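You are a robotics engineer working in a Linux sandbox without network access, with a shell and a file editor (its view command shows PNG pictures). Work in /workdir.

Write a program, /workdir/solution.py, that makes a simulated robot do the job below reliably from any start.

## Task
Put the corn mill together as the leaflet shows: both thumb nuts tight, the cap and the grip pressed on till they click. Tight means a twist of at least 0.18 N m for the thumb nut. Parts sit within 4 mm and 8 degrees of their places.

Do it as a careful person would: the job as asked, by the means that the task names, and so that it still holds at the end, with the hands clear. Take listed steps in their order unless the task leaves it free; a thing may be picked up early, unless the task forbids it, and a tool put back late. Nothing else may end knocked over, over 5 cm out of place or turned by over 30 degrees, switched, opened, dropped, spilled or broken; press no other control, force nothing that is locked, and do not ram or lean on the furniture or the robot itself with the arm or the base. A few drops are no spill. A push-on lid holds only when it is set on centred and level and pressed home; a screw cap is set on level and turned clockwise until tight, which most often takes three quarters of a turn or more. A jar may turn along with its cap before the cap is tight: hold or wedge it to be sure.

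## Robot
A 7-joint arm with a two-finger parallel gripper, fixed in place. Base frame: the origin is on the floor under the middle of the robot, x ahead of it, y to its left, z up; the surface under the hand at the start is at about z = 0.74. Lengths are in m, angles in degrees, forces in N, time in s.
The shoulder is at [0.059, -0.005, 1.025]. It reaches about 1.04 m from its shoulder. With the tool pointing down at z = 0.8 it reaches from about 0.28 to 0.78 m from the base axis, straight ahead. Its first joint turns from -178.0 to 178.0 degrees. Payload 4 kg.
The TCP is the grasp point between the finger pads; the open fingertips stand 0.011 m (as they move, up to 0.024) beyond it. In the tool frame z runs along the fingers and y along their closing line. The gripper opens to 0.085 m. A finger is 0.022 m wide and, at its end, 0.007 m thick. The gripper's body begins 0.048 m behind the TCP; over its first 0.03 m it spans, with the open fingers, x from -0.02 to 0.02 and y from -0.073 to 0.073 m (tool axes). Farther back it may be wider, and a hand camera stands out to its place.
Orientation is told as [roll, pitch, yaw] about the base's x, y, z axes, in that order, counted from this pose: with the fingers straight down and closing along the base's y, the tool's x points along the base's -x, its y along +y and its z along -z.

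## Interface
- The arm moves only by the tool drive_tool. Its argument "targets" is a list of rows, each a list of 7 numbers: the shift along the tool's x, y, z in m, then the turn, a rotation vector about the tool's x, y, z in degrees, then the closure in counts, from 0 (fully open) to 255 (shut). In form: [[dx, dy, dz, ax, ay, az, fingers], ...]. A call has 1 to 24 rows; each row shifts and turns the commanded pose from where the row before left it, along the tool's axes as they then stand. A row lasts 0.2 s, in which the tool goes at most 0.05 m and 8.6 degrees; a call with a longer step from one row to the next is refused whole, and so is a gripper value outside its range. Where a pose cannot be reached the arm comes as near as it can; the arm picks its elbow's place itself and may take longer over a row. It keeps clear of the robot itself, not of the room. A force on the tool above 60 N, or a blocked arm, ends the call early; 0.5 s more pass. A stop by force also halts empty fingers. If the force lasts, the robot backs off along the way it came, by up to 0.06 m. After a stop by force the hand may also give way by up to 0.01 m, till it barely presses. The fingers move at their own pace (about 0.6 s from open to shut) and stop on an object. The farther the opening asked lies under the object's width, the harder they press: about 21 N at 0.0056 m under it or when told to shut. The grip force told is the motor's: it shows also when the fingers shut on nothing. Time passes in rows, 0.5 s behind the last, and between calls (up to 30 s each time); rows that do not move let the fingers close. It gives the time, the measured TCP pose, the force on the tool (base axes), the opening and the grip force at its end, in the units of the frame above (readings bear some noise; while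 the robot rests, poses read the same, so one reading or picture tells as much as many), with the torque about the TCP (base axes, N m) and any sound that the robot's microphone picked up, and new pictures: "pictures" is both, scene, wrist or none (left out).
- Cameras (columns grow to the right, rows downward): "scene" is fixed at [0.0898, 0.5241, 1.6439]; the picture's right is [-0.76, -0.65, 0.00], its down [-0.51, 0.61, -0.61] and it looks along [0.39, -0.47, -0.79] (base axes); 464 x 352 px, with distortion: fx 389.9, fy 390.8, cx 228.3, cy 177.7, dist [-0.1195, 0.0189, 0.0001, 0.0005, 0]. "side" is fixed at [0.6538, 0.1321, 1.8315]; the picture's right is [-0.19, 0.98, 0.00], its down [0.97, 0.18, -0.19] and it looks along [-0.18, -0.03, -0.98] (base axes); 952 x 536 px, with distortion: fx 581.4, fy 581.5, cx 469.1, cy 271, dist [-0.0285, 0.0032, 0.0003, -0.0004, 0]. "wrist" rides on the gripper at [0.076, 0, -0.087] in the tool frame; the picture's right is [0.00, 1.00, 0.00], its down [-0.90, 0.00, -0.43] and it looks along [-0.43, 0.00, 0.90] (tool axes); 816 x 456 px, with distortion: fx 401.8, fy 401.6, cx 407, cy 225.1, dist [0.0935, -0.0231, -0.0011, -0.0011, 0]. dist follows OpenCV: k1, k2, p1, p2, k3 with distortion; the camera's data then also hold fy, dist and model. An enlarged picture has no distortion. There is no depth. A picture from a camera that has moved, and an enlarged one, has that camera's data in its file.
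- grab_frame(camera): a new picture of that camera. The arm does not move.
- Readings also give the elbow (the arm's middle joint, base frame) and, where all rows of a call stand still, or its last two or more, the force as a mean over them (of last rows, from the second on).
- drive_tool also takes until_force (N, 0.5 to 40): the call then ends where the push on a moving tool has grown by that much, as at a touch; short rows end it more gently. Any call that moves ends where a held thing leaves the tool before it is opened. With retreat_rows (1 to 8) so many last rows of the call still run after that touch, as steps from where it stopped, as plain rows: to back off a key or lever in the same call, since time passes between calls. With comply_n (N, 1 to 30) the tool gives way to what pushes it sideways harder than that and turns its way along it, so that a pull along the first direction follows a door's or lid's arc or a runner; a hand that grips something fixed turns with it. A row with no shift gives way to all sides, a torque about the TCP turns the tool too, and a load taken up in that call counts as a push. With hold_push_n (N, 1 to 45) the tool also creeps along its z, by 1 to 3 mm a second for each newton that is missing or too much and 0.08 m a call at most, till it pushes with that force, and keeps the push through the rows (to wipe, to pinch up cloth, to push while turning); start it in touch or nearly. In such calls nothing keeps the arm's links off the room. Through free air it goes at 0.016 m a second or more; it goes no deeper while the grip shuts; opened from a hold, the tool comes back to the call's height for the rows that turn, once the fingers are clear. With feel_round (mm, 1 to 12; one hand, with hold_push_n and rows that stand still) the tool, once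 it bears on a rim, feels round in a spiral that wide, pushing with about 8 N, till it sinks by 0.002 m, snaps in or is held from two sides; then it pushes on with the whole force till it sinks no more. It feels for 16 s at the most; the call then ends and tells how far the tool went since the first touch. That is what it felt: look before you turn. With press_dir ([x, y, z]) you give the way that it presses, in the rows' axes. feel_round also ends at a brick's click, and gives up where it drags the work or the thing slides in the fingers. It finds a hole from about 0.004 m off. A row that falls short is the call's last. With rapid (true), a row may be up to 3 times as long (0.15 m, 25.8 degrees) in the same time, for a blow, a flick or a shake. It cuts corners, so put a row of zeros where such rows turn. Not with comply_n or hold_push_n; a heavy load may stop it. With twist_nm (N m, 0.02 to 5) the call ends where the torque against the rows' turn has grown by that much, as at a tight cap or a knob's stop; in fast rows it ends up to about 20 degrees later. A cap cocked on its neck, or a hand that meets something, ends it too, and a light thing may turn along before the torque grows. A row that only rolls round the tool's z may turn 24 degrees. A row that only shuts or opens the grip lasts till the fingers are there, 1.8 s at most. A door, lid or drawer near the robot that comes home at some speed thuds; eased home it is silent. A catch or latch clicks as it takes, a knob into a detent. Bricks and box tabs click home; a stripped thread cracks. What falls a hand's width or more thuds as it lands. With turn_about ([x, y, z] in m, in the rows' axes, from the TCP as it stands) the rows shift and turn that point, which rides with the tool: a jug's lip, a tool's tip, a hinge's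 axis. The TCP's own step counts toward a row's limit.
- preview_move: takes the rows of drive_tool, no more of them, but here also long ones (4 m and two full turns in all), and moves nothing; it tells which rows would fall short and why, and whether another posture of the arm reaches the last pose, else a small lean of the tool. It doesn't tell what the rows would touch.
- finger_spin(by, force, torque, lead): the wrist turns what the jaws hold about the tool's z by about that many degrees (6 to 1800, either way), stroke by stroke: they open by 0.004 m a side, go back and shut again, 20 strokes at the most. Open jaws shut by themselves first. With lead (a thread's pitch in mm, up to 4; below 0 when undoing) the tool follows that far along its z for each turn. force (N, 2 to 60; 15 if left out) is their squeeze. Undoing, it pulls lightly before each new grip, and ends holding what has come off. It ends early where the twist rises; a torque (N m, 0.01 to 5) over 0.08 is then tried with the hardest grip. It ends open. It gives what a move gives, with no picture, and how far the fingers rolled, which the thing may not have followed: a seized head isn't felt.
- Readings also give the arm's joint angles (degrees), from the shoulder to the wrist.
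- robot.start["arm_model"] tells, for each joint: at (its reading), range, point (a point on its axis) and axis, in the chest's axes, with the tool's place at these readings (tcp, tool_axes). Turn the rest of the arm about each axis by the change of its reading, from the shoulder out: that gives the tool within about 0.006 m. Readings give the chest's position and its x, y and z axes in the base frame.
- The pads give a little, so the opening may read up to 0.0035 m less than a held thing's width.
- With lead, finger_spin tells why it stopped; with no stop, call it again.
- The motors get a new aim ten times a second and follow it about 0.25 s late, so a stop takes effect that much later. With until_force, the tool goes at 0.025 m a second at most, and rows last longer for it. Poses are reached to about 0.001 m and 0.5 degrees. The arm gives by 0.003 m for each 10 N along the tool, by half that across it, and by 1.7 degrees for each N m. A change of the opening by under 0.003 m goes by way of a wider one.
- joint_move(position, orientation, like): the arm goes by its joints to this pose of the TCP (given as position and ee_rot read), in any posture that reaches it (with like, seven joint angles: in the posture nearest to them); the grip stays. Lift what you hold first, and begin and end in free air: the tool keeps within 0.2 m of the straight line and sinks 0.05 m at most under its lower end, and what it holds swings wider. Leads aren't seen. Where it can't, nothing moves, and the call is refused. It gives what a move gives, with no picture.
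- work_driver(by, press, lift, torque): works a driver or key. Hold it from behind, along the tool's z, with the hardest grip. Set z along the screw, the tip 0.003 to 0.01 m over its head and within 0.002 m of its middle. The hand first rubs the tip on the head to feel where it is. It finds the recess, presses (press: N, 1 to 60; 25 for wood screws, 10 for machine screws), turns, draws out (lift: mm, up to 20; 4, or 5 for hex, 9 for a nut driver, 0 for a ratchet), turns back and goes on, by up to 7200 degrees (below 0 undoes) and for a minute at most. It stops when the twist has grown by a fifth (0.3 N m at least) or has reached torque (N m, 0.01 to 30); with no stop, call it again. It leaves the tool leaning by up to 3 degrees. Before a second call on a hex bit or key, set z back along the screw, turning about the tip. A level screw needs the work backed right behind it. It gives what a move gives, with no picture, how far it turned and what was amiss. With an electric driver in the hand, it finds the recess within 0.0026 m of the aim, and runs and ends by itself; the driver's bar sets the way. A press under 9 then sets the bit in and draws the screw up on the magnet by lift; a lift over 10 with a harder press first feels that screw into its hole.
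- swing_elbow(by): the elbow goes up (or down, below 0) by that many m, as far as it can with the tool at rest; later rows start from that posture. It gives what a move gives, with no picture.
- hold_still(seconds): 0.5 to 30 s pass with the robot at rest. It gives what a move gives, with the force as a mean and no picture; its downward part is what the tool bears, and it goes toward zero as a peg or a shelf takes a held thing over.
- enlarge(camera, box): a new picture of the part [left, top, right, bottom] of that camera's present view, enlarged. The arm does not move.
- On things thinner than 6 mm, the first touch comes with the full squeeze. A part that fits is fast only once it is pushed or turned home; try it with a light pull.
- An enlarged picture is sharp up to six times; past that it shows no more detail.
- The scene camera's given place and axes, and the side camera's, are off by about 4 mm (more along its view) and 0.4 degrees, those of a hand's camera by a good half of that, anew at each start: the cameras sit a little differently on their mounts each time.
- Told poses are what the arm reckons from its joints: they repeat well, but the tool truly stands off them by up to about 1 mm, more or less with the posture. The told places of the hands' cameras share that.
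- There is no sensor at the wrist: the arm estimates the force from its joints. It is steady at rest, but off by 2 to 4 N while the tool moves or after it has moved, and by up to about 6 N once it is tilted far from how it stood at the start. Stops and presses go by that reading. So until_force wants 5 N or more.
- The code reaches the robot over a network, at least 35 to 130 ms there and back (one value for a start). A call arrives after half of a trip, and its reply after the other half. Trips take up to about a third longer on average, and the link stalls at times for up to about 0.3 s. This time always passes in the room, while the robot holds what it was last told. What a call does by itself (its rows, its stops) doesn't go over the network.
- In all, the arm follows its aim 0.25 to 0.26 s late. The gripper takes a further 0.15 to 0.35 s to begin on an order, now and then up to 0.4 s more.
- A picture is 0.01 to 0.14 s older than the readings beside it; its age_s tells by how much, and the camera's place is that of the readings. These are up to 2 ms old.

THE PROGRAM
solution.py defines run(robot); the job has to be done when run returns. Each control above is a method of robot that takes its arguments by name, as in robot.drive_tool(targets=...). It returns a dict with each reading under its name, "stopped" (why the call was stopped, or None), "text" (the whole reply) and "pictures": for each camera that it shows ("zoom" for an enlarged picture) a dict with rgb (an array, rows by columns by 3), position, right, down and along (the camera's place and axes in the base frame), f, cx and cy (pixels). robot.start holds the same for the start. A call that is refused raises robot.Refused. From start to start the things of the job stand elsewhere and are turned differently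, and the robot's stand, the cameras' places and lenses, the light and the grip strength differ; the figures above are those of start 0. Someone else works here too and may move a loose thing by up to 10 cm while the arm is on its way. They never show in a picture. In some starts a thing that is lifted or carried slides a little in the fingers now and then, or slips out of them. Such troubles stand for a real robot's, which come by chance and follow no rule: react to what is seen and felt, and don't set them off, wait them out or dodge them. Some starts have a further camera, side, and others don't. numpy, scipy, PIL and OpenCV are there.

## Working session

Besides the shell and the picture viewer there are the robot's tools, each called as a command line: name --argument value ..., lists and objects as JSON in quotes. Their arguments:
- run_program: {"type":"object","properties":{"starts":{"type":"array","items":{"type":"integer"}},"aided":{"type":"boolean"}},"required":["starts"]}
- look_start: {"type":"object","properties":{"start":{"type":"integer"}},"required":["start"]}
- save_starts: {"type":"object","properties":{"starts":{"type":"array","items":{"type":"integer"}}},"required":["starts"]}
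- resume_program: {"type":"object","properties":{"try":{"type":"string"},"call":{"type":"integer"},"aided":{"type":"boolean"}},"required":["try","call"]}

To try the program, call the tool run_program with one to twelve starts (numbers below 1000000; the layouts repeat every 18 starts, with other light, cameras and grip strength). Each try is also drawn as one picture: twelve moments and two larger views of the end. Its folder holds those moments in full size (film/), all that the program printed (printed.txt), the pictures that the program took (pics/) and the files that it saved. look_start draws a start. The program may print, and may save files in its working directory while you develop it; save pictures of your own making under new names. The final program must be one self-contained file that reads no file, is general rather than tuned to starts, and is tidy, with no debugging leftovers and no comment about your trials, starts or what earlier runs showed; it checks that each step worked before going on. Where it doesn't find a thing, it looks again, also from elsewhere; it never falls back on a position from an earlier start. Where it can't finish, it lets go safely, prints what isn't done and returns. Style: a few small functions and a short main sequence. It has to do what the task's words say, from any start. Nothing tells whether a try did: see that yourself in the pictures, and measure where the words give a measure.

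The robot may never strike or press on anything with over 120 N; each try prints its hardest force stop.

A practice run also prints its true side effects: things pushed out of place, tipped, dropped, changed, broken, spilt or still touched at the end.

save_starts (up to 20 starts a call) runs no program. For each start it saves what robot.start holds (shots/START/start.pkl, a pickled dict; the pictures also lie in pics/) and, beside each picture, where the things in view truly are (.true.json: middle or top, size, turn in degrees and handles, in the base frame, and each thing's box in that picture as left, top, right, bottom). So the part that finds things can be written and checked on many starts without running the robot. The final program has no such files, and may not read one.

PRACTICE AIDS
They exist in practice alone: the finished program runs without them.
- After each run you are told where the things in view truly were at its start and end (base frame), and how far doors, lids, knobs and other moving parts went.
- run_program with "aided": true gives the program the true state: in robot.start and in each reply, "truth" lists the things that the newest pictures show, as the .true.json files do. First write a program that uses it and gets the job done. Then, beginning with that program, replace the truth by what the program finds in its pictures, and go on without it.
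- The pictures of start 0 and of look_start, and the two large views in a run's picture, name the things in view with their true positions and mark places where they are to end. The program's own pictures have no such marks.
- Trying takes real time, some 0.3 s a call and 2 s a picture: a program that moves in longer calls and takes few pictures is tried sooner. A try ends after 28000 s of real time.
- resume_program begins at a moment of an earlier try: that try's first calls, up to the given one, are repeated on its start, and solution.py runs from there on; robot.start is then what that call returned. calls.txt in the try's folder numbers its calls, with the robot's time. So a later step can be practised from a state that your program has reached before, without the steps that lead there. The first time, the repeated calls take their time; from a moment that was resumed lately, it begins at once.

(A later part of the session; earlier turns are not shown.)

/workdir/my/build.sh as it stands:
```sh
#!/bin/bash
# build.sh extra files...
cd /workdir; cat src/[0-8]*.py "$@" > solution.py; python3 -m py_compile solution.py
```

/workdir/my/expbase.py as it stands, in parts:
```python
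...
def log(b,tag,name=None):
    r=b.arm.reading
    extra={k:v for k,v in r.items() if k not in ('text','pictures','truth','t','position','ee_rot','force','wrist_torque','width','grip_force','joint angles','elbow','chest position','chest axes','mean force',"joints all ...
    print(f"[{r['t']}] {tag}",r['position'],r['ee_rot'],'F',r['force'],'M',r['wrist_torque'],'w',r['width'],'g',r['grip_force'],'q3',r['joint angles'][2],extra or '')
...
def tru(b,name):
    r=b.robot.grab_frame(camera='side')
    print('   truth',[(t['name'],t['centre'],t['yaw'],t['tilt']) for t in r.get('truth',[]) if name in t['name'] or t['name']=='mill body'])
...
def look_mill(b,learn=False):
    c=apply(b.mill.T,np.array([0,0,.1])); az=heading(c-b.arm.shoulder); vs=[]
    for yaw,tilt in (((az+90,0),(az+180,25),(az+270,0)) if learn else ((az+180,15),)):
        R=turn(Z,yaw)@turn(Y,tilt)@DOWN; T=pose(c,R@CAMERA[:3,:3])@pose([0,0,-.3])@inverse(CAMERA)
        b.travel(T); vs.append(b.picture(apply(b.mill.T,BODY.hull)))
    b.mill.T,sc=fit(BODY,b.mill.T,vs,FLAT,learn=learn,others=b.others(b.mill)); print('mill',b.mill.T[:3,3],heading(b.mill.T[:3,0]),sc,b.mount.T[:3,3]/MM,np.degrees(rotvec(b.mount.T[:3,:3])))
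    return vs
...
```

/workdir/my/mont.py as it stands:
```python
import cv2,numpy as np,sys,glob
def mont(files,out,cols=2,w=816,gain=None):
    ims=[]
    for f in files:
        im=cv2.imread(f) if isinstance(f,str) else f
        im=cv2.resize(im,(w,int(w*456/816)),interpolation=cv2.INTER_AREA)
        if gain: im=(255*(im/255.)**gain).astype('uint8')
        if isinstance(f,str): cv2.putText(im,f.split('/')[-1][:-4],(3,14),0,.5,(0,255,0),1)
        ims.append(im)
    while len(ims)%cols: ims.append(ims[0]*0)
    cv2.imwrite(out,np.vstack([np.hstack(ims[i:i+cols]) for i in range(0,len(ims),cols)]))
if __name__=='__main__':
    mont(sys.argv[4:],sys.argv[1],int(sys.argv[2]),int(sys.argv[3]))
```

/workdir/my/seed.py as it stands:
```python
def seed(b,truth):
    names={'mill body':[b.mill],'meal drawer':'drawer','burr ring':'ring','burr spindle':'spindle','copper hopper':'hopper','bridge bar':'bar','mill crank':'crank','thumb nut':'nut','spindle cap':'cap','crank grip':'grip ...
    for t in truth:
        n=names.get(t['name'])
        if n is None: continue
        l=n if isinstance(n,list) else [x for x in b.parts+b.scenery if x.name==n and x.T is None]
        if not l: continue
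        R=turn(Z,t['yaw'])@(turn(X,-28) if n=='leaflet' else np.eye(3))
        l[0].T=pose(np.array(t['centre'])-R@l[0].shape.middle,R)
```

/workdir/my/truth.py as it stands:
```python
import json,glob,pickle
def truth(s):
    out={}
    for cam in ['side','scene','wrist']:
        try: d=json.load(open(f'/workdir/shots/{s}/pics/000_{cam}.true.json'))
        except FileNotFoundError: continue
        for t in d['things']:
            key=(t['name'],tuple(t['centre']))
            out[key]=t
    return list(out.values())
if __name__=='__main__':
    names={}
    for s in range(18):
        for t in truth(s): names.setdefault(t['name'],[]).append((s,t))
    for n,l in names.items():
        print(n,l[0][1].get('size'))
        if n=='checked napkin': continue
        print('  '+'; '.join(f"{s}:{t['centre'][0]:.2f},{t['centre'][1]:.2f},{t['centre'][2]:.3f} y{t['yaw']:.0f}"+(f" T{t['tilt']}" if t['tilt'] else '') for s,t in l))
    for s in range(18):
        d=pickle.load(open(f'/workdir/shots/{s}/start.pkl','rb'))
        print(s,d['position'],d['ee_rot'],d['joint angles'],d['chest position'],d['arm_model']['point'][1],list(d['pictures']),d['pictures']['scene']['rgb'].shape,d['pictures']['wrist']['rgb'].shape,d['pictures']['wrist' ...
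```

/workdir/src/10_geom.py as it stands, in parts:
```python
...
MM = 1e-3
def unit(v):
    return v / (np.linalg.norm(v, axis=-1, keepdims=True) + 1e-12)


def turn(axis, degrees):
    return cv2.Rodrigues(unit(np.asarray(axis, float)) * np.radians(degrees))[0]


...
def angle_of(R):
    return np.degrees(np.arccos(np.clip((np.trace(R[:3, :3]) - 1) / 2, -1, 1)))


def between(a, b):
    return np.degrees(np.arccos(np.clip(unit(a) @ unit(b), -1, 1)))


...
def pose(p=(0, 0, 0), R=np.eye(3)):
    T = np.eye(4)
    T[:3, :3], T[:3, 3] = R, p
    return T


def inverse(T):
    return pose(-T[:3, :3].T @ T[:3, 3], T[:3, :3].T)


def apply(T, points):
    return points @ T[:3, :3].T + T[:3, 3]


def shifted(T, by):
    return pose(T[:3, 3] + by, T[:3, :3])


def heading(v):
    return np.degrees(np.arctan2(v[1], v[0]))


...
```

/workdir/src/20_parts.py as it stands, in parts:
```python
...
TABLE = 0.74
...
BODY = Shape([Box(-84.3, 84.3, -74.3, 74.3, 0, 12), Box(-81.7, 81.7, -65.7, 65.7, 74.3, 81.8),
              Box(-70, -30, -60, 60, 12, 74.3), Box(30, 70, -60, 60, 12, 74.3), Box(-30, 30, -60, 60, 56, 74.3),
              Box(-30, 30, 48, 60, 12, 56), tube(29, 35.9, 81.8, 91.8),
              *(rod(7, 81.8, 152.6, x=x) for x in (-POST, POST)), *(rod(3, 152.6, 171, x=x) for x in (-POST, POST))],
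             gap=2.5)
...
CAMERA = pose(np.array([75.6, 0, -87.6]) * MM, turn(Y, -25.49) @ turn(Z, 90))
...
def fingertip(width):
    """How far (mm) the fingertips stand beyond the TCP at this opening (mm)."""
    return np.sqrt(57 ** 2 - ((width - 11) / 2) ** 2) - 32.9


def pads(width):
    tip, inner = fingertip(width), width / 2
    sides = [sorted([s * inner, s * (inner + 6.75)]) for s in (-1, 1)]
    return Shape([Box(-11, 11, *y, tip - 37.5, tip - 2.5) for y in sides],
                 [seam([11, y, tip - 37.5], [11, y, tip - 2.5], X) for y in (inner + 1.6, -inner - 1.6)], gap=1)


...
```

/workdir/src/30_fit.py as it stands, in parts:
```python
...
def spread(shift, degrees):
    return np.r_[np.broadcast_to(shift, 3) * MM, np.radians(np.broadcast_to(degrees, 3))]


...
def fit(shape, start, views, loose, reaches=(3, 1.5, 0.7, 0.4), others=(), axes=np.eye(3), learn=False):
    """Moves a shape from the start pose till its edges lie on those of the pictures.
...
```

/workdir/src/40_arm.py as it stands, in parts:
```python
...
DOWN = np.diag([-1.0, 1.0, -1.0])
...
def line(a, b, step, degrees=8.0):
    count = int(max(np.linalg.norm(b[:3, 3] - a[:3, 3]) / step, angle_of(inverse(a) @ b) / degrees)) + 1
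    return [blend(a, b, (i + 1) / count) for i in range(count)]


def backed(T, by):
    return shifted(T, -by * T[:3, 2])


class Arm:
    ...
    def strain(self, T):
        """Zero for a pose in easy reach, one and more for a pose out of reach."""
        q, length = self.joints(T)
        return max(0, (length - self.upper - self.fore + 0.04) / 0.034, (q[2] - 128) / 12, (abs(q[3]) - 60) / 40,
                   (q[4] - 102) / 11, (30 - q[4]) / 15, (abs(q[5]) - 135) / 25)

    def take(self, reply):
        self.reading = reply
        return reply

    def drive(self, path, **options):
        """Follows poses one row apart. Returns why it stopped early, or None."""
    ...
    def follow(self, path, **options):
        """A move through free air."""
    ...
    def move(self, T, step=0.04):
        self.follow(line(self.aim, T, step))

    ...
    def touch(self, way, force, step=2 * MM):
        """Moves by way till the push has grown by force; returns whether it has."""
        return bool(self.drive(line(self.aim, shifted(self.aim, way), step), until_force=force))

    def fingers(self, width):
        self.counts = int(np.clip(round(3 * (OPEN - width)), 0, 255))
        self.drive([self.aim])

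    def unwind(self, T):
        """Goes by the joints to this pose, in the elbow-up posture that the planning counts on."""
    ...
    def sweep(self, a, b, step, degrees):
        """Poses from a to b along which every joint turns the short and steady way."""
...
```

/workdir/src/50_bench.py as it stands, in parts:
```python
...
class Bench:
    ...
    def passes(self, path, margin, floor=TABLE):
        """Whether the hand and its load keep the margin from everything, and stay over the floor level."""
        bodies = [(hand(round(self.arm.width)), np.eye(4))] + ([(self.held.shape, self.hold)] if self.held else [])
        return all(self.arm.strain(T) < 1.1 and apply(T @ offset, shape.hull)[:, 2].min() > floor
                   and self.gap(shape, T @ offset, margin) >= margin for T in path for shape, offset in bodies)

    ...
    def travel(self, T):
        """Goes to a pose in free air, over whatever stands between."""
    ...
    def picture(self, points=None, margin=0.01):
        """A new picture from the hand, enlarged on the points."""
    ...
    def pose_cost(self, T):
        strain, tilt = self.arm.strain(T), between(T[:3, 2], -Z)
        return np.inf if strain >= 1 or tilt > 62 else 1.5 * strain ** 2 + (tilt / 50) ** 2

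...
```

View /workdir/my/m.png

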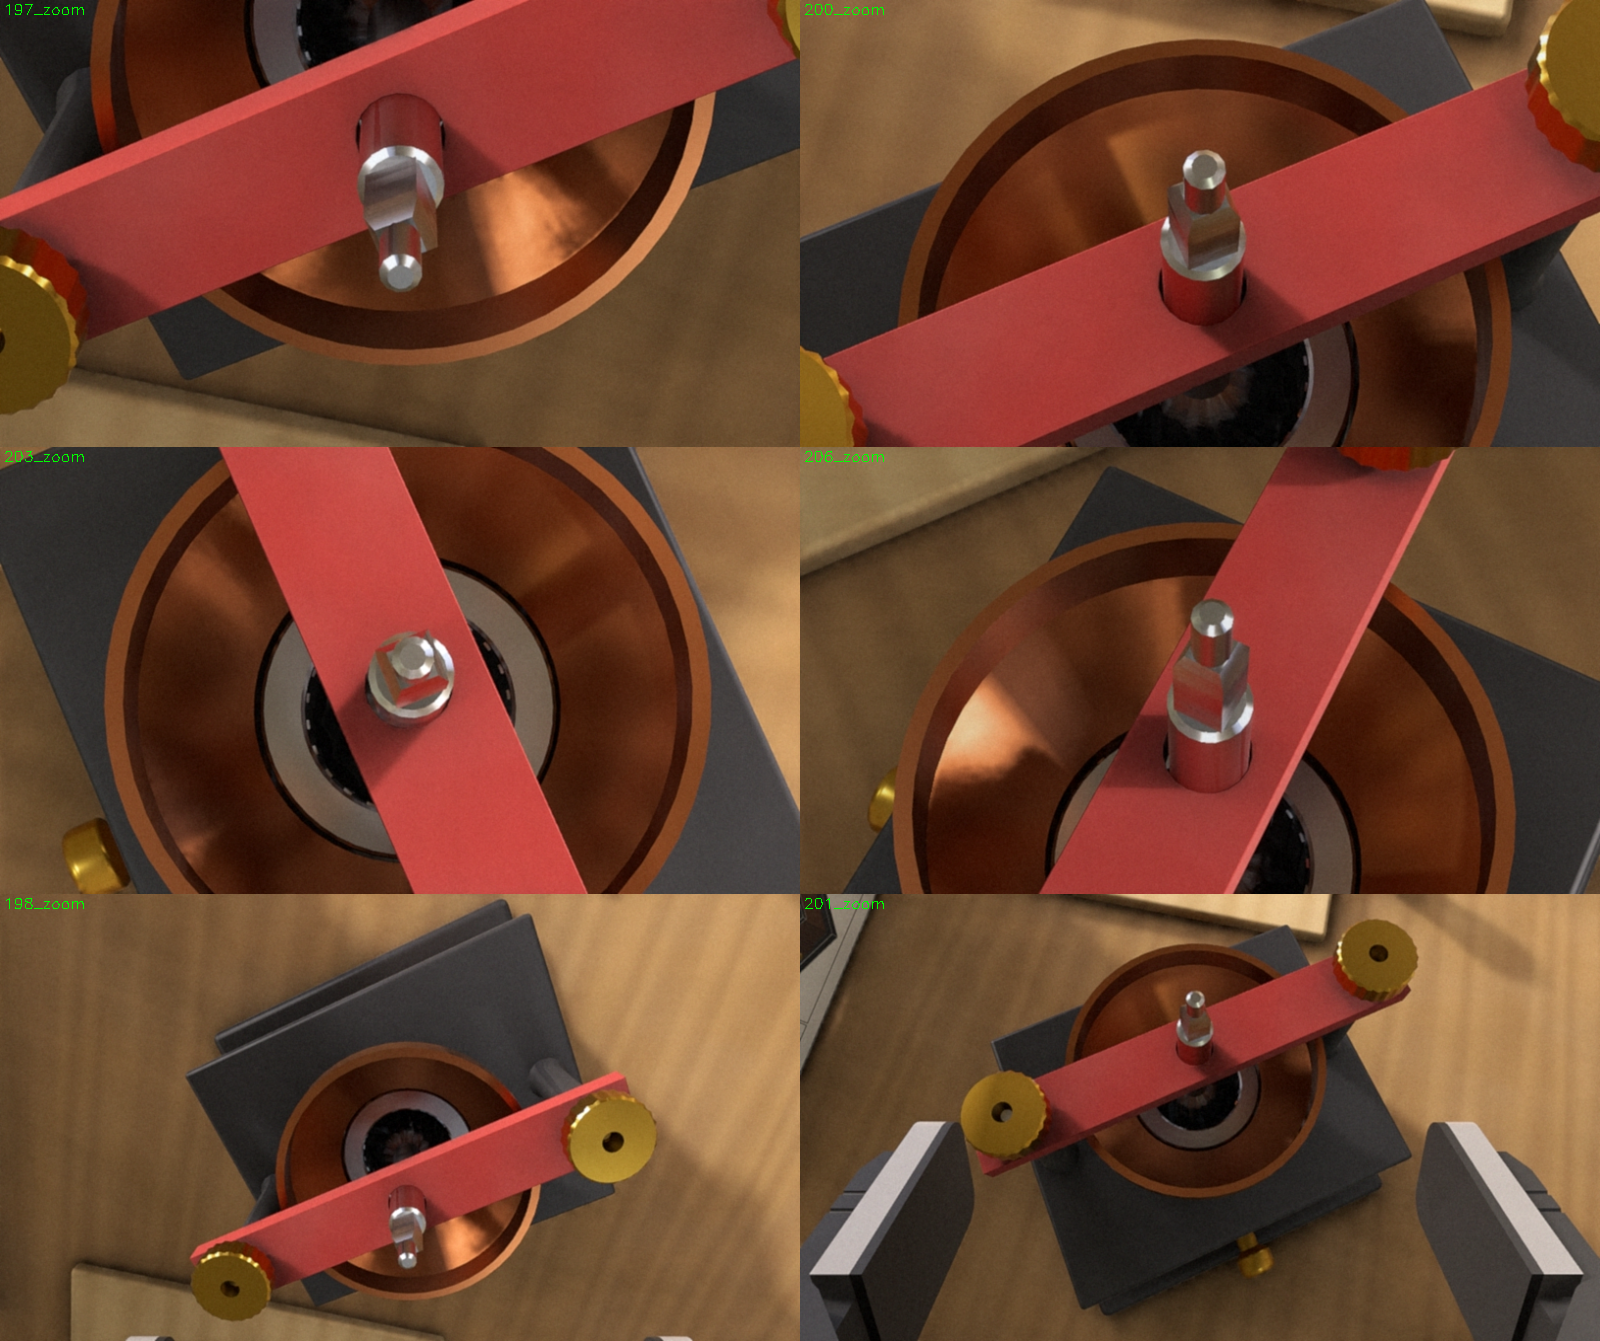

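```bash
cd /workdir
cat > my/exp3.py <<'E'
def survey(b,tiles=True):
    arm=b.arm; out=[]
    for i,az in enumerate((22,-17,-56)):
        cam=pose(arm.shoulder*[1,1,0]+turn(Z,az)@[.50,0,1.30],turn(Z,az)@turn(Y,-8)@turn(Z,-90)@np.diag([1.,-1,-1]))
        T=cam@inverse(CAMERA)
        if i==0: arm.unwind(T)
        else: arm.follow(arm.sweep(arm.aim,T,.1,20),rapid=True)
        log(b,'survey'); out.append(b.picture())
        if tiles:
            for box in ([0,0,408,228],[408,0,816,228],[0,228,408,456],[408,228,816,456]): b.robot.enlarge(camera='wrist',box=box)
    return out
def run(robot):
    t0=time.time(); print('clock',t0)
    b=Bench(robot); b.lens=robot.start['pictures']['wrist']; seed(b,robot.start['truth']); arm=b.arm
    arm.move(shifted(arm.aim,Z*max(1.12-arm.aim[2,3],0)))
    vs=survey(b)
    v=vs[0]; v.covers=[]; print('pads',fit(pads(arm.width),v.tool,[v],spread(.01,.01),(4,3,2,1,.5,.4),learn=True)[1],b.mount.T[:3,3]/MM)
    look_mill(b,True)
    R=b.mill.T[:3,:3]@DOWN
    R=min([R,turn(Z,180)@R],key=lambda R:arm.strain(pose(b.mill.T[:3,3]+Z*.1,turn(Z,45)@R)))
    T=pose(apply(b.mill.T,np.array([0,0,.083+fingertip(72)*MM])),R)
    arm.counts=0; b.travel(backed(T,.1)); arm.move(T,.02); log(b,'at'); print(arm.take(robot.hold_still(seconds=1))['mean force'])
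    arm.fingers(0); log(b,'shut')
    print(arm.drive(line(arm.aim,shifted(arm.aim,Z*.025),.003),until_force=40)); log(b,'lift');print(arm.take(robot.hold_still(seconds=1))['mean force']); tru(b,'mill body')
    T2=pose(arm.aim[:3,3]+[-.12,0,0],turn(Z,90)@arm.aim[:3,:3])
    print(arm.drive(line(arm.aim,T2,.01,4))); log(b,'moved'); tru(b,'mill body')
    arm.touch(-Z*.03,25); log(b,'down'); arm.fingers(85); arm.move(backed(arm.aim,.1)); tru(b,'mill body')
    print('clock',time.time())
E
my/build.sh my/seed.py my/expbase.py my/exp3.py
```

```text
(no output)
```

run_program --starts '[2,13]' --aided true

```text
start 2: the program ran to its end; ended at 50 s after 38 calls; force stops 0; side effects: none; picture: runs/009_start2/film.png
truly, at the start (base frame, m): mill body middle [0.67, 0.01, 0.825], turned 81.0 degrees; meal drawer middle [0.581, 0.375, 0.772], turned 24.0 degrees; burr ring middle [0.448, 0.066, 0.753], turned -70.0 degrees; burr spindle middle [0.677, 0.226, 0.815], turned 116.0 degrees; copper hopper middle [0.708, 0.431, 0.774], turned 50.0 degrees; bridge bar middle [0.629, -0.136, 0.754], turned -170.0 degrees; mill crank middle [0.495, -0.092, 0.755], turned -61.0 degrees; thumb nut middle [0.46, -0.235, 0.747], turned 107.0 degrees; thumb nut middle [0.518, -0.212, 0.759], turned -122.0 degrees; spindle cap middle [0.637, -0.326, 0.761], turned 138.0 degrees; crank grip middle [0.651, -0.379, 0.773], turned -54.0 degrees; hopper board middle [0.631, 0.275, 0.746], turned -82.0 degrees
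truly, at the end (base frame, m): mill body middle [0.67, 0.01, 0.825], turned 81.0 degrees; meal drawer middle [0.581, 0.375, 0.772], turned 24.0 degrees; burr ring middle [0.448, 0.066, 0.753], turned -70.0 degrees; burr spindle middle [0.677, 0.226, 0.815], turned 116.0 degrees; copper hopper middle [0.708, 0.431, 0.774], turned 50.0 degrees; bridge bar middle [0.629, -0.136, 0.754], turned -170.0 degrees; mill crank middle [0.495, -0.092, 0.755], turned -61.0 degrees; thumb nut middle [0.46, -0.235, 0.747], turned 107.0 degrees; thumb nut middle [0.518, -0.212, 0.759], turned -122.0 degrees; spindle cap middle [0.637, -0.326, 0.761], turned 138.0 degrees; crank grip middle [0.651, -0.379, 0.773], turned -54.0 degrees; hopper board middle [0.631, 0.275, 0.746], turned -82.0 degrees; mill leaflet middle [0.885, -0.01, 0.873], turned -90.0 degrees; crank board middle [0.626, -0.27, 0.746], turned -88.0 degrees
clock 1798028959.5536146
[9.6] survey [0.5099, 0.1815, 1.1851] [0.1, 33.4, -157.7] F [-0.2, 0.1, -1.5] M [0.0, -0.3, 0.09] w 0.0852 g 0.0 q3 -11.8 
[11.9] survey [0.5243, -0.1425, 1.186] [0.0, 33.5, 163.1] F [-0.3, 0.1, -0.2] M [-0.06, -0.53, 0.05] w 0.0852 g 0.1 q3 7.9 
[14.5] survey [0.3324, -0.4027, 1.1863] [0.1, 33.5, 124.3] F [-0.3, -0.1, -0.7] M [-0.1, -0.32, 0.02] w 0.0852 g 0.0 q3 27.4 
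pads 0.7509256375821599 [ 0.1521825   0.62756078 -0.52844254]
mill [0.67110708 0.01017907 0.74004983] 80.72602475315091 0.6963078004712492 [ 0.02353485  0.46349656 -0.2605769 ] [-0.0823931   0.08234725 -0.17869865]
[31.0] at [0.6711, 0.0096, 0.8386] [-0.1, 0.0, 80.8] F [-0.8, -0.9, 0.0] M [0.2, -0.39, 0.07] w 0.0852 g 0.0 q3 56.6 
[-0.88, -0.76, -0.44]
[34.2] shut [0.6698, 0.0099, 0.8393] [0.3, 0.0, 80.8] F [-2.9, 0.7, 0.2] M [0.35, 0.07, -0.06] w 0.072 g 26.9 q3 56.5 
stopped in row 8: the held thing left the tool; the commanded pose is now the measured one
[36.3] lift [0.6736, 0.0085, 0.8613] [-0.6, -0.3, 80.9] F [-1.1, -0.4, -0.6] M [0.16, -0.38, -0.09] w 0.0156 g 2.5 q3 56.8 {'stopped in row 8': 'the held thing left the tool; the commanded pose is now the measured one'}
[-1.6, -0.3, -0.24]
   truth [('mill body', [0.67, 0.01, 0.825], 81.0, 0)]
None
[43.4] moved [0.5533, 0.0089, 0.8596] [-0.4, 0.4, 170.9] F [-0.5, -0.4, 0.1] M [0.19, -0.15, -0.15] w 0.0 g 20.0 q3 39.3 
   truth [('mill body', [0.67, 0.01, 0.825], 81.0, 0)]
[47.2] down [0.5536, 0.0093, 0.8294] [-0.4, 0.4, 170.9] F [-1.3, -0.5, 0.6] M [0.13, -0.44, 0.11] w 0.0 g 20.0 q3 37.4 
   truth [('mill body', [0.67, 0.01, 0.825], 81.0, 0)]
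clock 1798029019.9152498

start 13: the program ran to its end; ended at 52 s after 38 calls; force stops 0; side effects: none; picture: runs/009_start13/film.png
truly, at the start (base frame, m): mill body middle [0.649, 0.111, 0.825], turned 100.0 degrees; meal drawer middle [0.613, 0.276, 0.772], turned -93.0 degrees; burr ring middle [0.412, 0.233, 0.753], turned -143.0 degrees; burr spindle middle [0.465, 0.372, 0.815], turned -171.0 degrees; copper hopper middle [0.635, 0.491, 0.776], turned -143.0 degrees; bridge bar middle [0.705, -0.16, 0.757], turned -90.0 degrees; mill crank middle [0.451, 0.06, 0.755], turned 106.0 degrees; thumb nut middle [0.6, -0.025, 0.75], turned -124.0 degrees; thumb nut middle [0.438, -0.113, 0.747], turned 117.0 degrees; spindle cap middle [0.76, -0.213, 0.749], turned 172.0 degrees; crank grip middle [0.641, -0.214, 0.773], turned -17.0 degrees; hopper board middle [0.582, 0.358, 0.746], turned -93.0 degrees
truly, at the end (base frame, m): mill body middle [0.646, 0.111, 0.825], turned 100.0 degrees; meal drawer middle [0.613, 0.276, 0.772], turned -93.0 degrees; burr ring middle [0.412, 0.233, 0.753], turned -143.0 degrees; burr spindle middle [0.465, 0.372, 0.815], turned -171.0 degrees; copper hopper middle [0.635, 0.491, 0.776], turned -143.0 degrees; bridge bar middle [0.705, -0.16, 0.757], turned -90.0 degrees; mill crank middle [0.451, 0.06, 0.755], turned 106.0 degrees; thumb nut middle [0.6, -0.025, 0.75], turned -124.0 degrees; thumb nut middle [0.438, -0.113, 0.747], turned 117.0 degrees; spindle cap middle [0.76, -0.213, 0.749], turned 172.0 degrees; crank grip middle [0.641, -0.214, 0.773], turned -17.0 degrees; hopper board middle [0.582, 0.358, 0.746], turned -93.0 degrees; crank board middle [0.615, -0.16, 0.746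], turned -90.0 degrees; mill leaflet middle [0.868, 0.067, 0.873], turned -87.0 degrees
clock 1798028958.388094
[9.3] survey [0.51, 0.1813, 1.1856] [0.1, 33.8, -157.8] F [2.6, -2.1, 1.2] M [0.23, 0.36, 0.33] w 0.0852 g 0.0 q3 5.2 
[12.2] survey [0.5243, -0.1401, 1.1852] [0.0, 33.6, 162.9] F [1.9, -2.9, 0.8] M [0.23, 0.34, 0.27] w 0.0852 g 0.1 q3 23.0 
[15.1] survey [0.3329, -0.403, 1.1846] [0.0, 33.3, 123.9] F [2.2, -1.2, 0.2] M [0.05, 0.38, -0.07] w 0.0852 g 0.0 q3 41.7 
pads 0.7843301959497267 [ 0.63659908 -1.05196838 -2.95618901]
mill [0.64857084 0.11024303 0.73972076] 99.694800715808 0.7596997036853899 [ 0.90669435 -1.21842365 -2.83204959] [-0.06896572 -0.24792278 -0.0513354 ]
[32.3] at [0.6481, 0.1094, 0.8375] [0.2, -0.2, 99.7] F [0.8, 0.2, -0.5] M [-0.09, 0.28, 0.0] w 0.0852 g 0.1 q3 46.3 
[0.85, -0.15, -0.88]
[35.8] shut [0.6488, 0.1097, 0.8381] [0.1, -0.2, 99.7] F [2.0, -0.1, -0.8] M [-0.03, 0.73, -0.04] w 0.0721 g 27.9 q3 46.3 
stopped in row 9: the held thing left the tool; the commanded pose is now the measured one
[38.4] lift [0.651, 0.1097, 0.8661] [-0.6, -0.1, 99.7] F [1.5, 0.0, 0.1] M [-0.04, 0.38, -0.05] w 0.0148 g 2.3 q3 48.4 {'stopped in row 9': 'the held thing left the tool; the commanded pose is now the measured one'}
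[0.41, 0.73, -0.18]
   truth [('mill body', [0.646, 0.111, 0.825], 100.0, 0)]
None
[45.3] moved [0.5303, 0.1105, 0.8645] [0.1, 0.6, -170.3] F [1.5, 0.4, 0.2] M [0.02, 0.18, 0.0] w 0.0 g 22.6 q3 27.6 
   truth [('mill body', [0.646, 0.111, 0.825], 100.0, 0)]
[49.3] down [0.5308, 0.1104, 0.835] [0.1, 0.6, -170.4] F [1.5, 0.5, 0.3] M [-0.15, 0.28, -0.16] w 0.0 g 22.3 q3 27.4 
   truth [('mill body', [0.646, 0.111, 0.825], 100.0, 0)]
clock 1798029020.0672996
```

```bash
cd /workdir && ls runs/009_start2/pics | grep png; python3 my/mont.py my/m.png 2 816 runs/009_start2/pics/{003,009,015}_zoom.png runs/009_start13/pics/{003,009,015}_zoom.png
```

```text
000_scene.png
000_side.png
000_wrist.png
004_zoom.png
005_zoom.png
006_zoom.png
007_zoom.png
008_zoom.png
010_zoom.png
011_zoom.png
012_zoom.png
013_zoom.png
014_zoom.png
016_zoom.png
017_zoom.png
019_zoom.png
020_zoom.png
021_zoom.png
023_zoom.png
026_zoom.png
028_zoom.png
037_side.png
040_side.png
045_side.png[ WARN:0@0.009] global loadsave.cpp:275 findDecoder imread_('runs/009_start2/pics/003_zoom.png'): can't open/read file: check file path/integrity
Traceback (most recent call last):
  File "/workdir/my/mont.py", line 13, in <module>
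    mont(sys.argv[4:],sys.argv[1],int(sys.argv[2]),int(sys.argv[3]))
    ~~~~^^^^^^^^^^^^^^^^^^^^^^^^^^^^^^^^^^^^^^^^^^^^^^^^^^^^^^^^^^^^
  File "/workdir/my/mont.py", line 6, in mont
    im=cv2.resize(im,(w,int(w*456/816)),interpolation=cv2.INTER_AREA)
cv2.error: OpenCV(4.12.0) /io/opencv/modules/imgproc/src/resize.cpp:4208: error: (-215:Assertion failed) !ssize.empty() in function 'resize'
```

View /workdir/my/m.png

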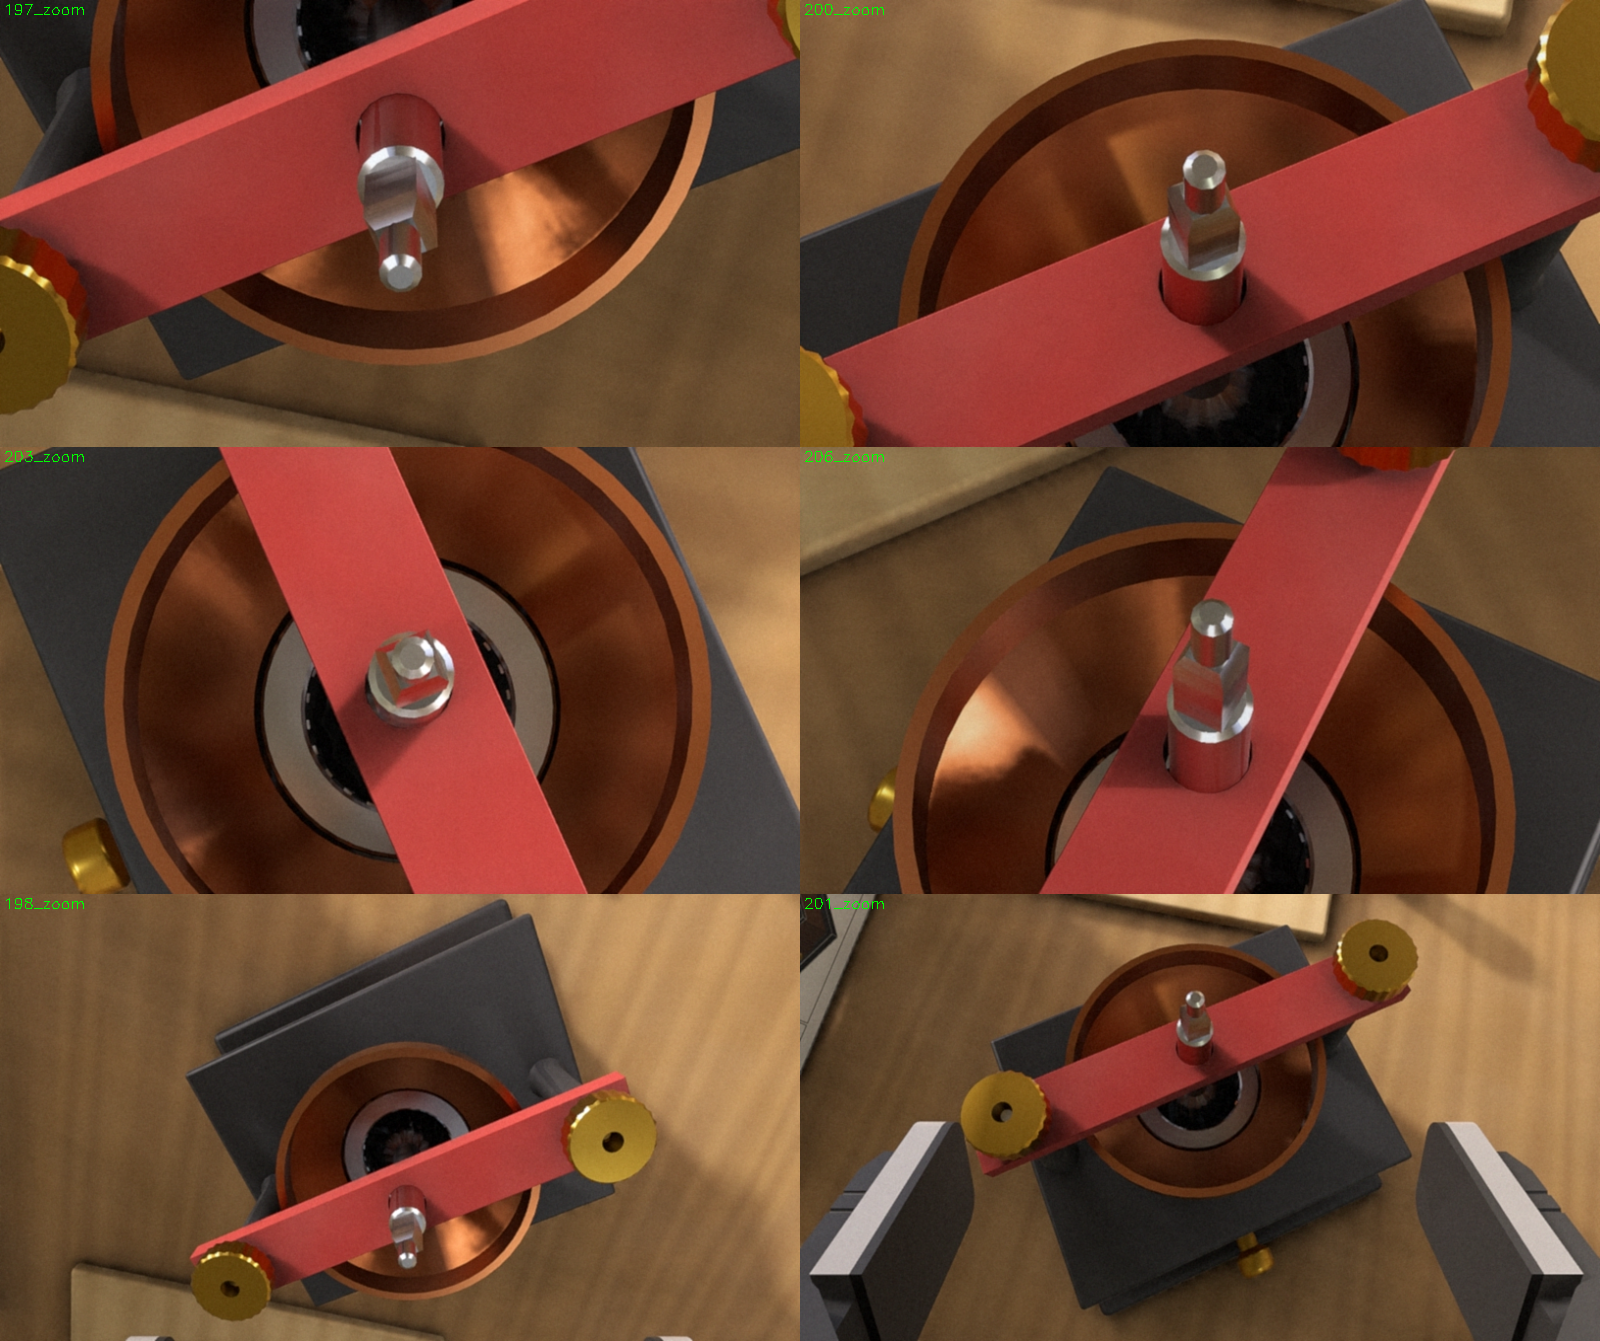

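```bash
cd /workdir && python3 my/mont.py my/m.png 2 816 runs/009_start2/pics/{004,010,016}_zoom.png runs/009_start13/pics/{004,010,016}_zoom.png; head -30 runs/009_start2/calls.txt
```

```text
1 1.6 s drive_tool
2 9.6 s joint_move
3 9.7 s enlarge
4 9.8 s enlarge
5 9.9 s enlarge
6 10.0 s enlarge
7 10.1 s enlarge
8 11.9 s drive_tool
9 12.0 s enlarge
10 12.1 s enlarge
11 12.2 s enlarge
12 12.3 s enlarge
13 12.4 s enlarge
14 14.5 s drive_tool
15 14.6 s enlarge
16 14.7 s enlarge
17 14.8 s enlarge
18 14.9 s enlarge
19 15.0 s enlarge
20 18.8 s drive_tool
21 18.9 s enlarge
22 21.5 s drive_tool
23 21.6 s enlarge
24 24.6 s drive_tool
25 24.7 s enlarge
26 29.4 s drive_tool
27 31.0 s drive_tool
28 32.6 s hold_still
29 34.2 s drive_tool
30 36.3 s drive_tool[ WARN:0@0.077] global loadsave.cpp:275 findDecoder imread_('runs/009_start13/pics/016_zoom.png'): can't open/read file: check file path/integrity
Traceback (most recent call last):
  File "/workdir/my/mont.py", line 13, in <module>
    mont(sys.argv[4:],sys.argv[1],int(sys.argv[2]),int(sys.argv[3]))
    ~~~~^^^^^^^^^^^^^^^^^^^^^^^^^^^^^^^^^^^^^^^^^^^^^^^^^^^^^^^^^^^^
  File "/workdir/my/mont.py", line 6, in mont
    im=cv2.resize(im,(w,int(w*456/816)),interpolation=cv2.INTER_AREA)
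cv2.error: OpenCV(4.12.0) /io/opencv/modules/imgproc/src/resize.cpp:4208: error: (-215:Assertion failed) !ssize.empty() in function 'resize'
```

View /workdir/my/m.png

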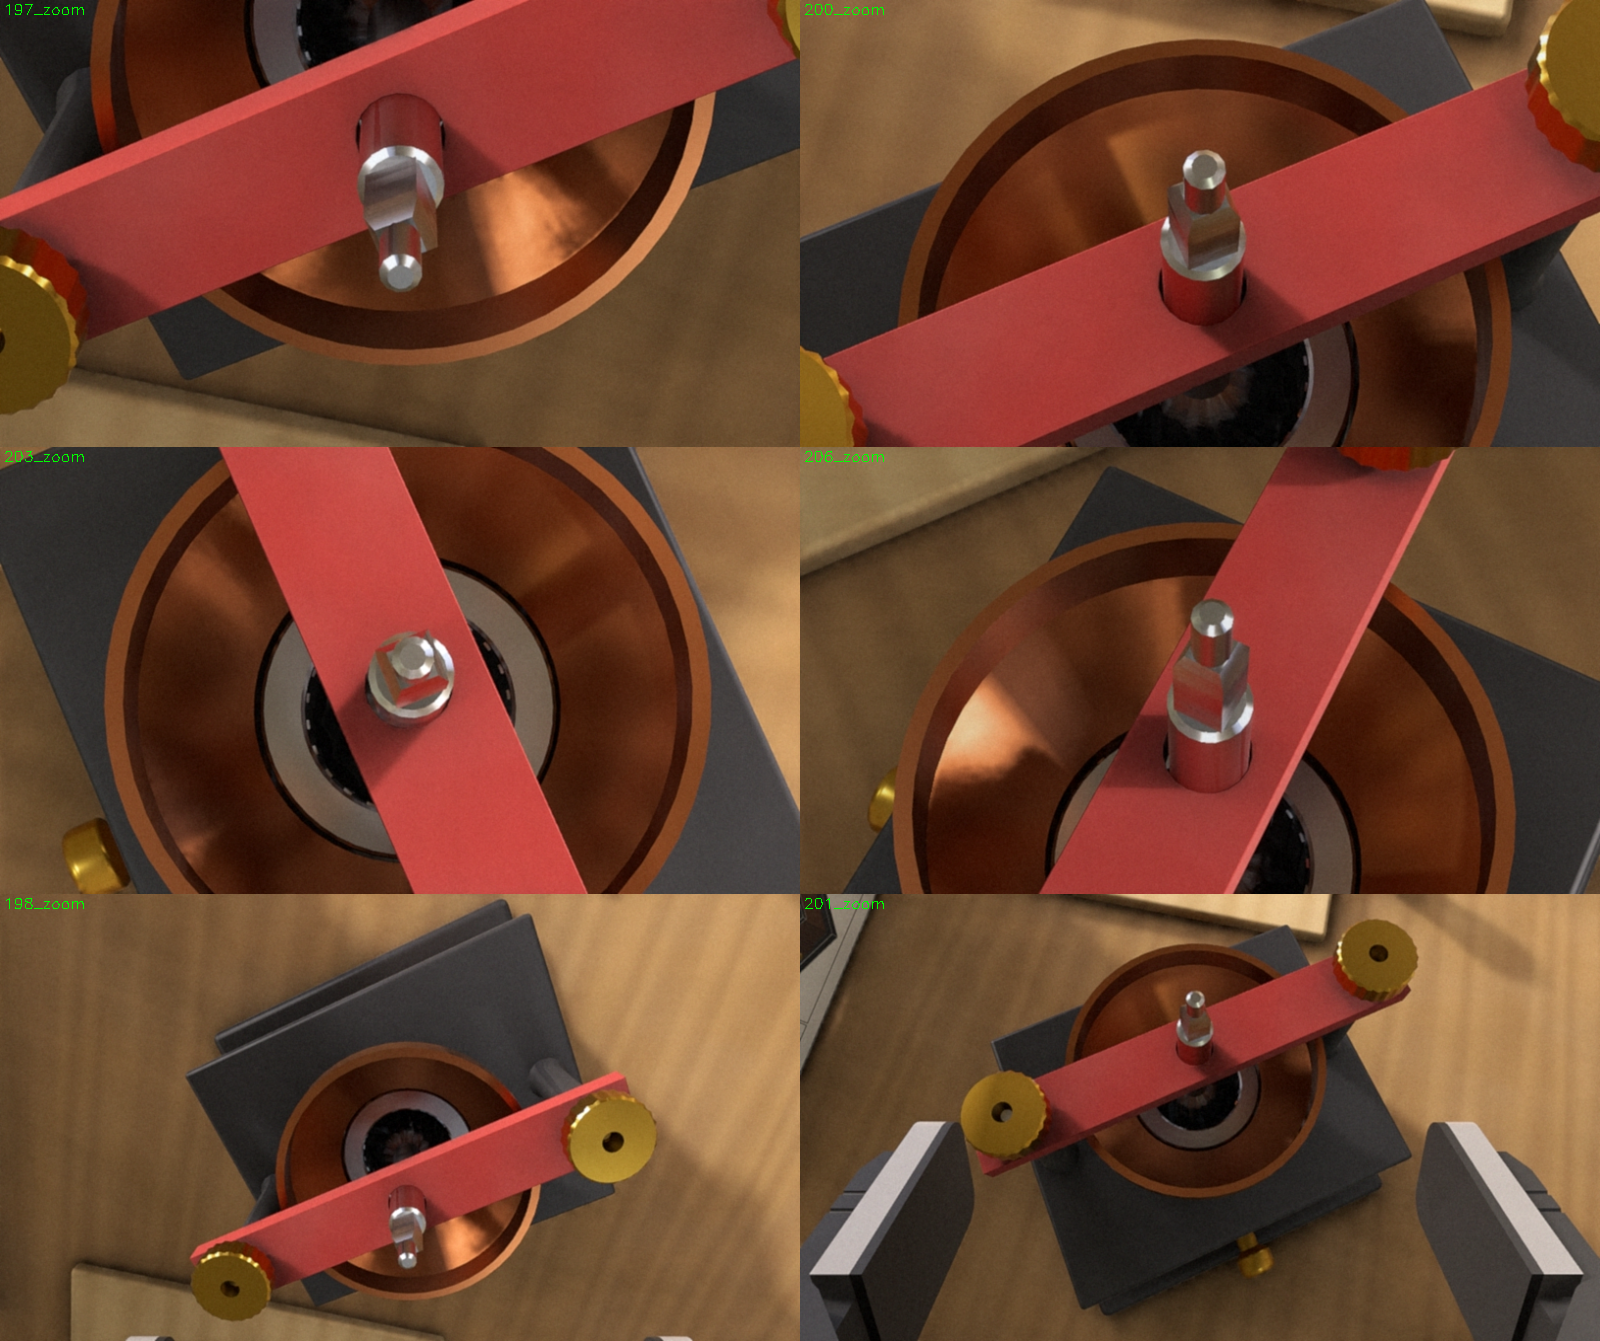

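```bash
cd /workdir && rm my/m.png; cat > my/z.py <<'E'
# z.py cols width run:i,j,k ...  montage of the i-th zoom pictures of runs
import sys,glob
sys.path.insert(0,'/workdir/my')
from mont import mont
fs=[]
for a in sys.argv[3:]:
    r,i=a.split(':'); l=sorted(glob.glob(f'/workdir/runs/{r}/pics/*_zoom.png'))
    fs+=[l[int(k)] for k in i.split(',')]
mont(fs,'/workdir/my/m.png',int(sys.argv[1]),int(sys.argv[2]))
E
python3 my/z.py 2 816 009_start2:0,5,10 009_start13:0,5,10
```

```text
(no output)
```

View /workdir/my/m.png

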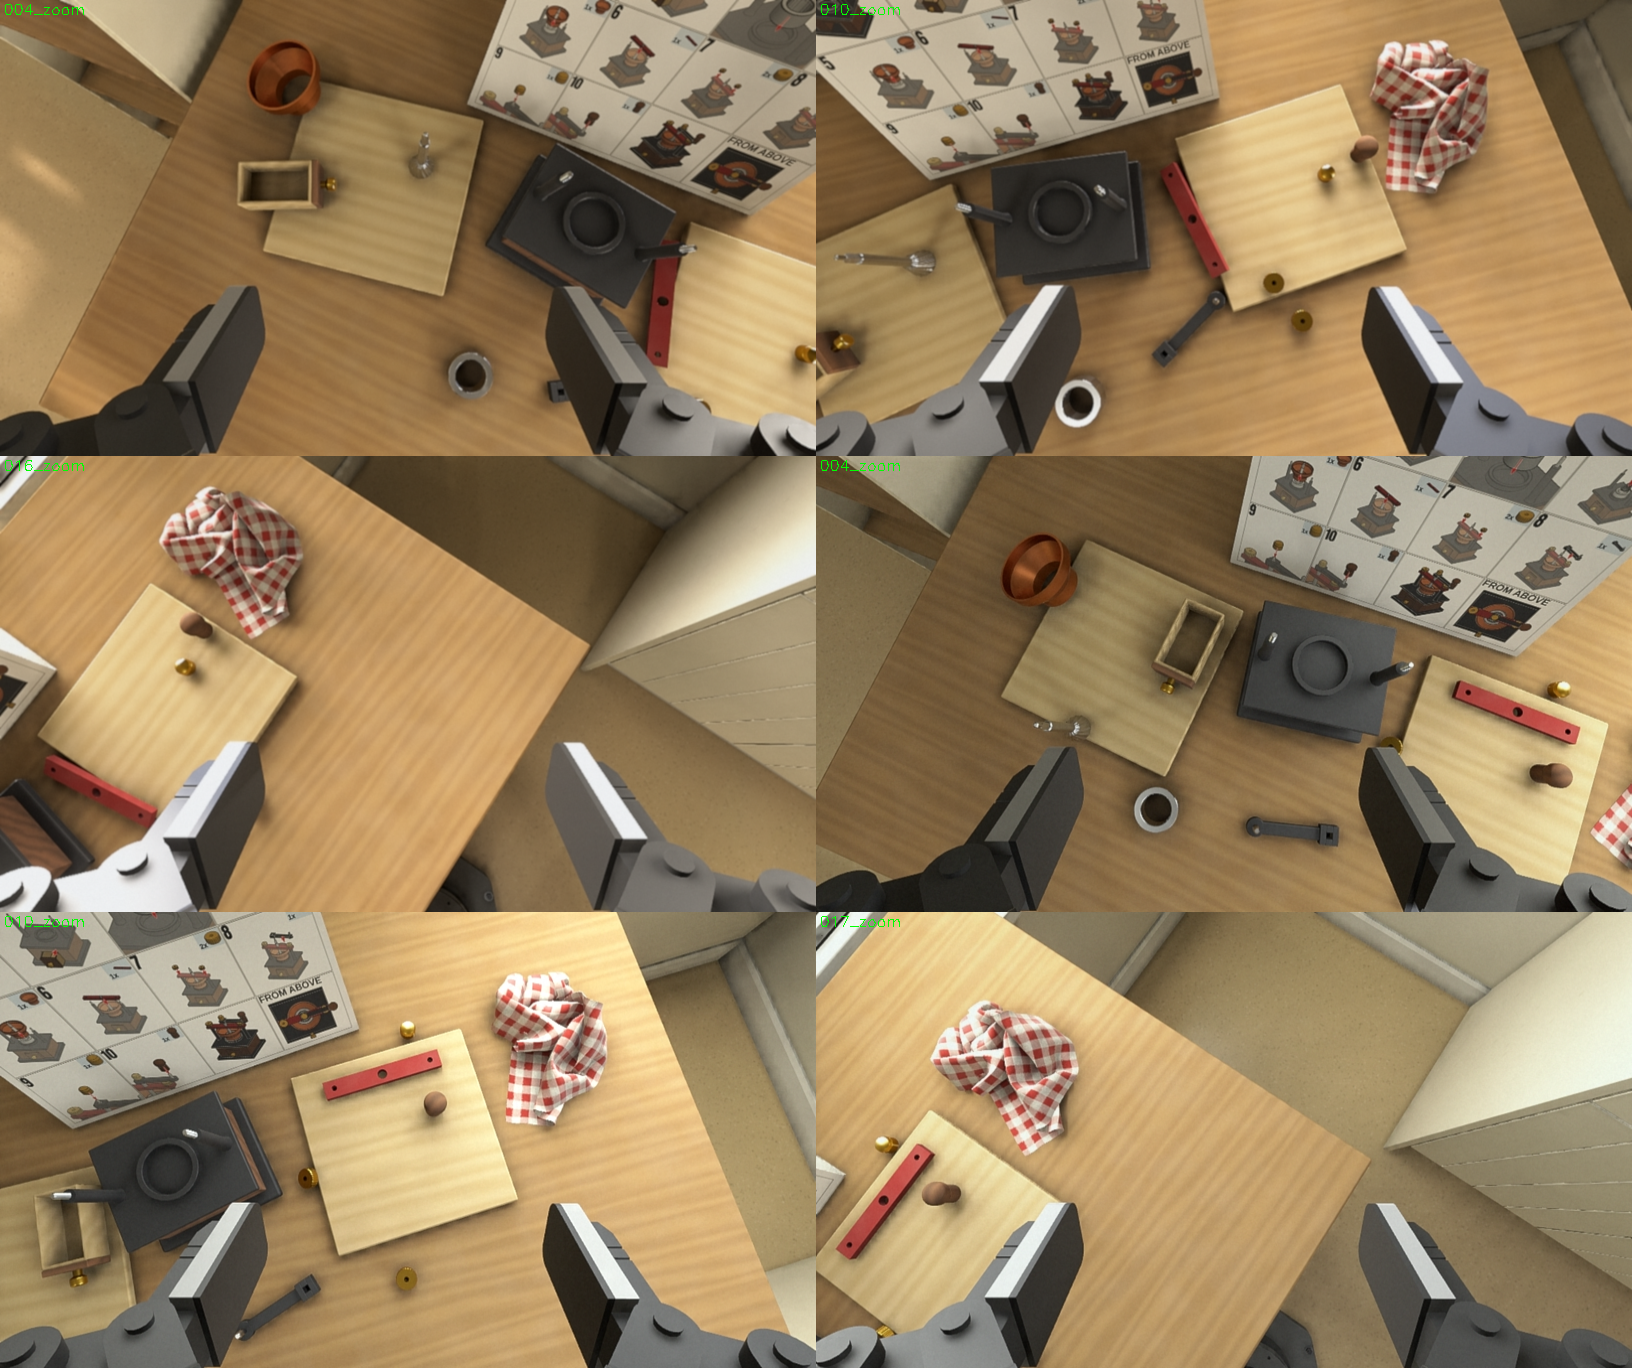

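```bash
cd /workdir
python3 - <<'E'
import sys; sys.path.insert(0,'/workdir/my')
from truth import truth
for s in range(18):
    print(s,[(t['name'],t['centre'],t.get('size'),t.get('yaw'),t.get('tilt'),t.get('foot_top_z')) for t in truth(s) if 'leaf' in t['name'] or 'napkin' in t['name']][:2])
    if s>5: break
E
cat > my/exp4.py <<'E'
def survey(b):
    arm=b.arm; out=[]
    for i,az in enumerate((35,10,-15,-40,-65)):
        cam=pose(arm.shoulder*[1,1,0]+turn(Z,az)@[.49,0,1.30],turn(Z,az)@turn(Y,-7)@turn(Z,-90)@np.diag([1.,-1,-1]))
        T=cam@inverse(CAMERA)
        if i==0: arm.unwind(T)
        else: arm.follow(arm.sweep(arm.aim,T,.1,20),rapid=True)
        out.append(b.picture())
    return out
def viewpoint(b,point,distance,wish):
    arm=b.arm; c=[]
    for slant,az in [(0,0)]+[(s,a) for s in (25,45) for a in range(0,360,30)]:
        for roll in range(0,360,30):
            R=turn(Z,az)@turn(Y,slant)@turn(Z,roll)@DOWN; T=pose(point-distance*R[:,2],R)@inverse(CAMERA)
            c.append((b.pose_cost(T)+angle_of(inverse(arm.aim)@T)/120+wish(R[:,2]),T))
    for cost,T in sorted(c,key=lambda c:c[0]):
        if cost<np.inf and T[2,3]>TABLE+.15 and b.passes([T],.03): return T
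def run(robot):
    t0=time.time()
    b=Bench(robot); b.lens=robot.start['pictures']['wrist']; arm=b.arm
    arm.move(shifted(arm.aim,Z*max(1.12-arm.aim[2,3],0)))
    vs=survey(b); tr={}
    for t in robot.start['truth']+robot.grab_frame(camera='scene')['truth']+robot.grab_frame(camera='wrist')['truth']: tr.setdefault((t['name'],round(t['centre'][0],1) if 'nut' in t['name'] else 0,round(t['centre'][1],2) if 'nut' in t['name'] else 0),t)
    seed(b,list(tr.values())); names=['survey']*5
    for side in (-1,1):
        want=unit(b.mill.T[:3,:3]@[0,side,-1])
        T=viewpoint(b,apply(b.mill.T,np.array([0,0,.08])),.36,lambda d:between(d,want)/15)
        b.travel(T); b.picture(apply(b.mill.T,BODY.hull)); names.append('mill')
    for p in sorted([p for p in b.parts if p.T is not None],key=lambda p:heading(p.middle)):
        first=None
        for k in range(2):
            T=viewpoint(b,p.middle,.33,lambda d:abs(between(d,-Z)-25)/50+(0 if first is None else max(0,40-between(d,first))/10))
            try: b.travel(T)
            except Trouble as e: print(e); continue
            v=b.picture(apply(p.T,p.shape.hull),.025); first=v.T[:3,2]; names.append(p.name)
    json.dump({'names':names,'truth':list(tr.values())},open('data.json','w'))
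    print('real',time.time()-t0,time.process_time())
import json
E
my/build.sh my/seed.py my/expbase.py my/exp4.py
```

```text
0 [('checked napkin', [0.69, -0.402, 0.758], None, None, None, None)]
1 []
2 []
3 []
4 []
5 []
6 []
```

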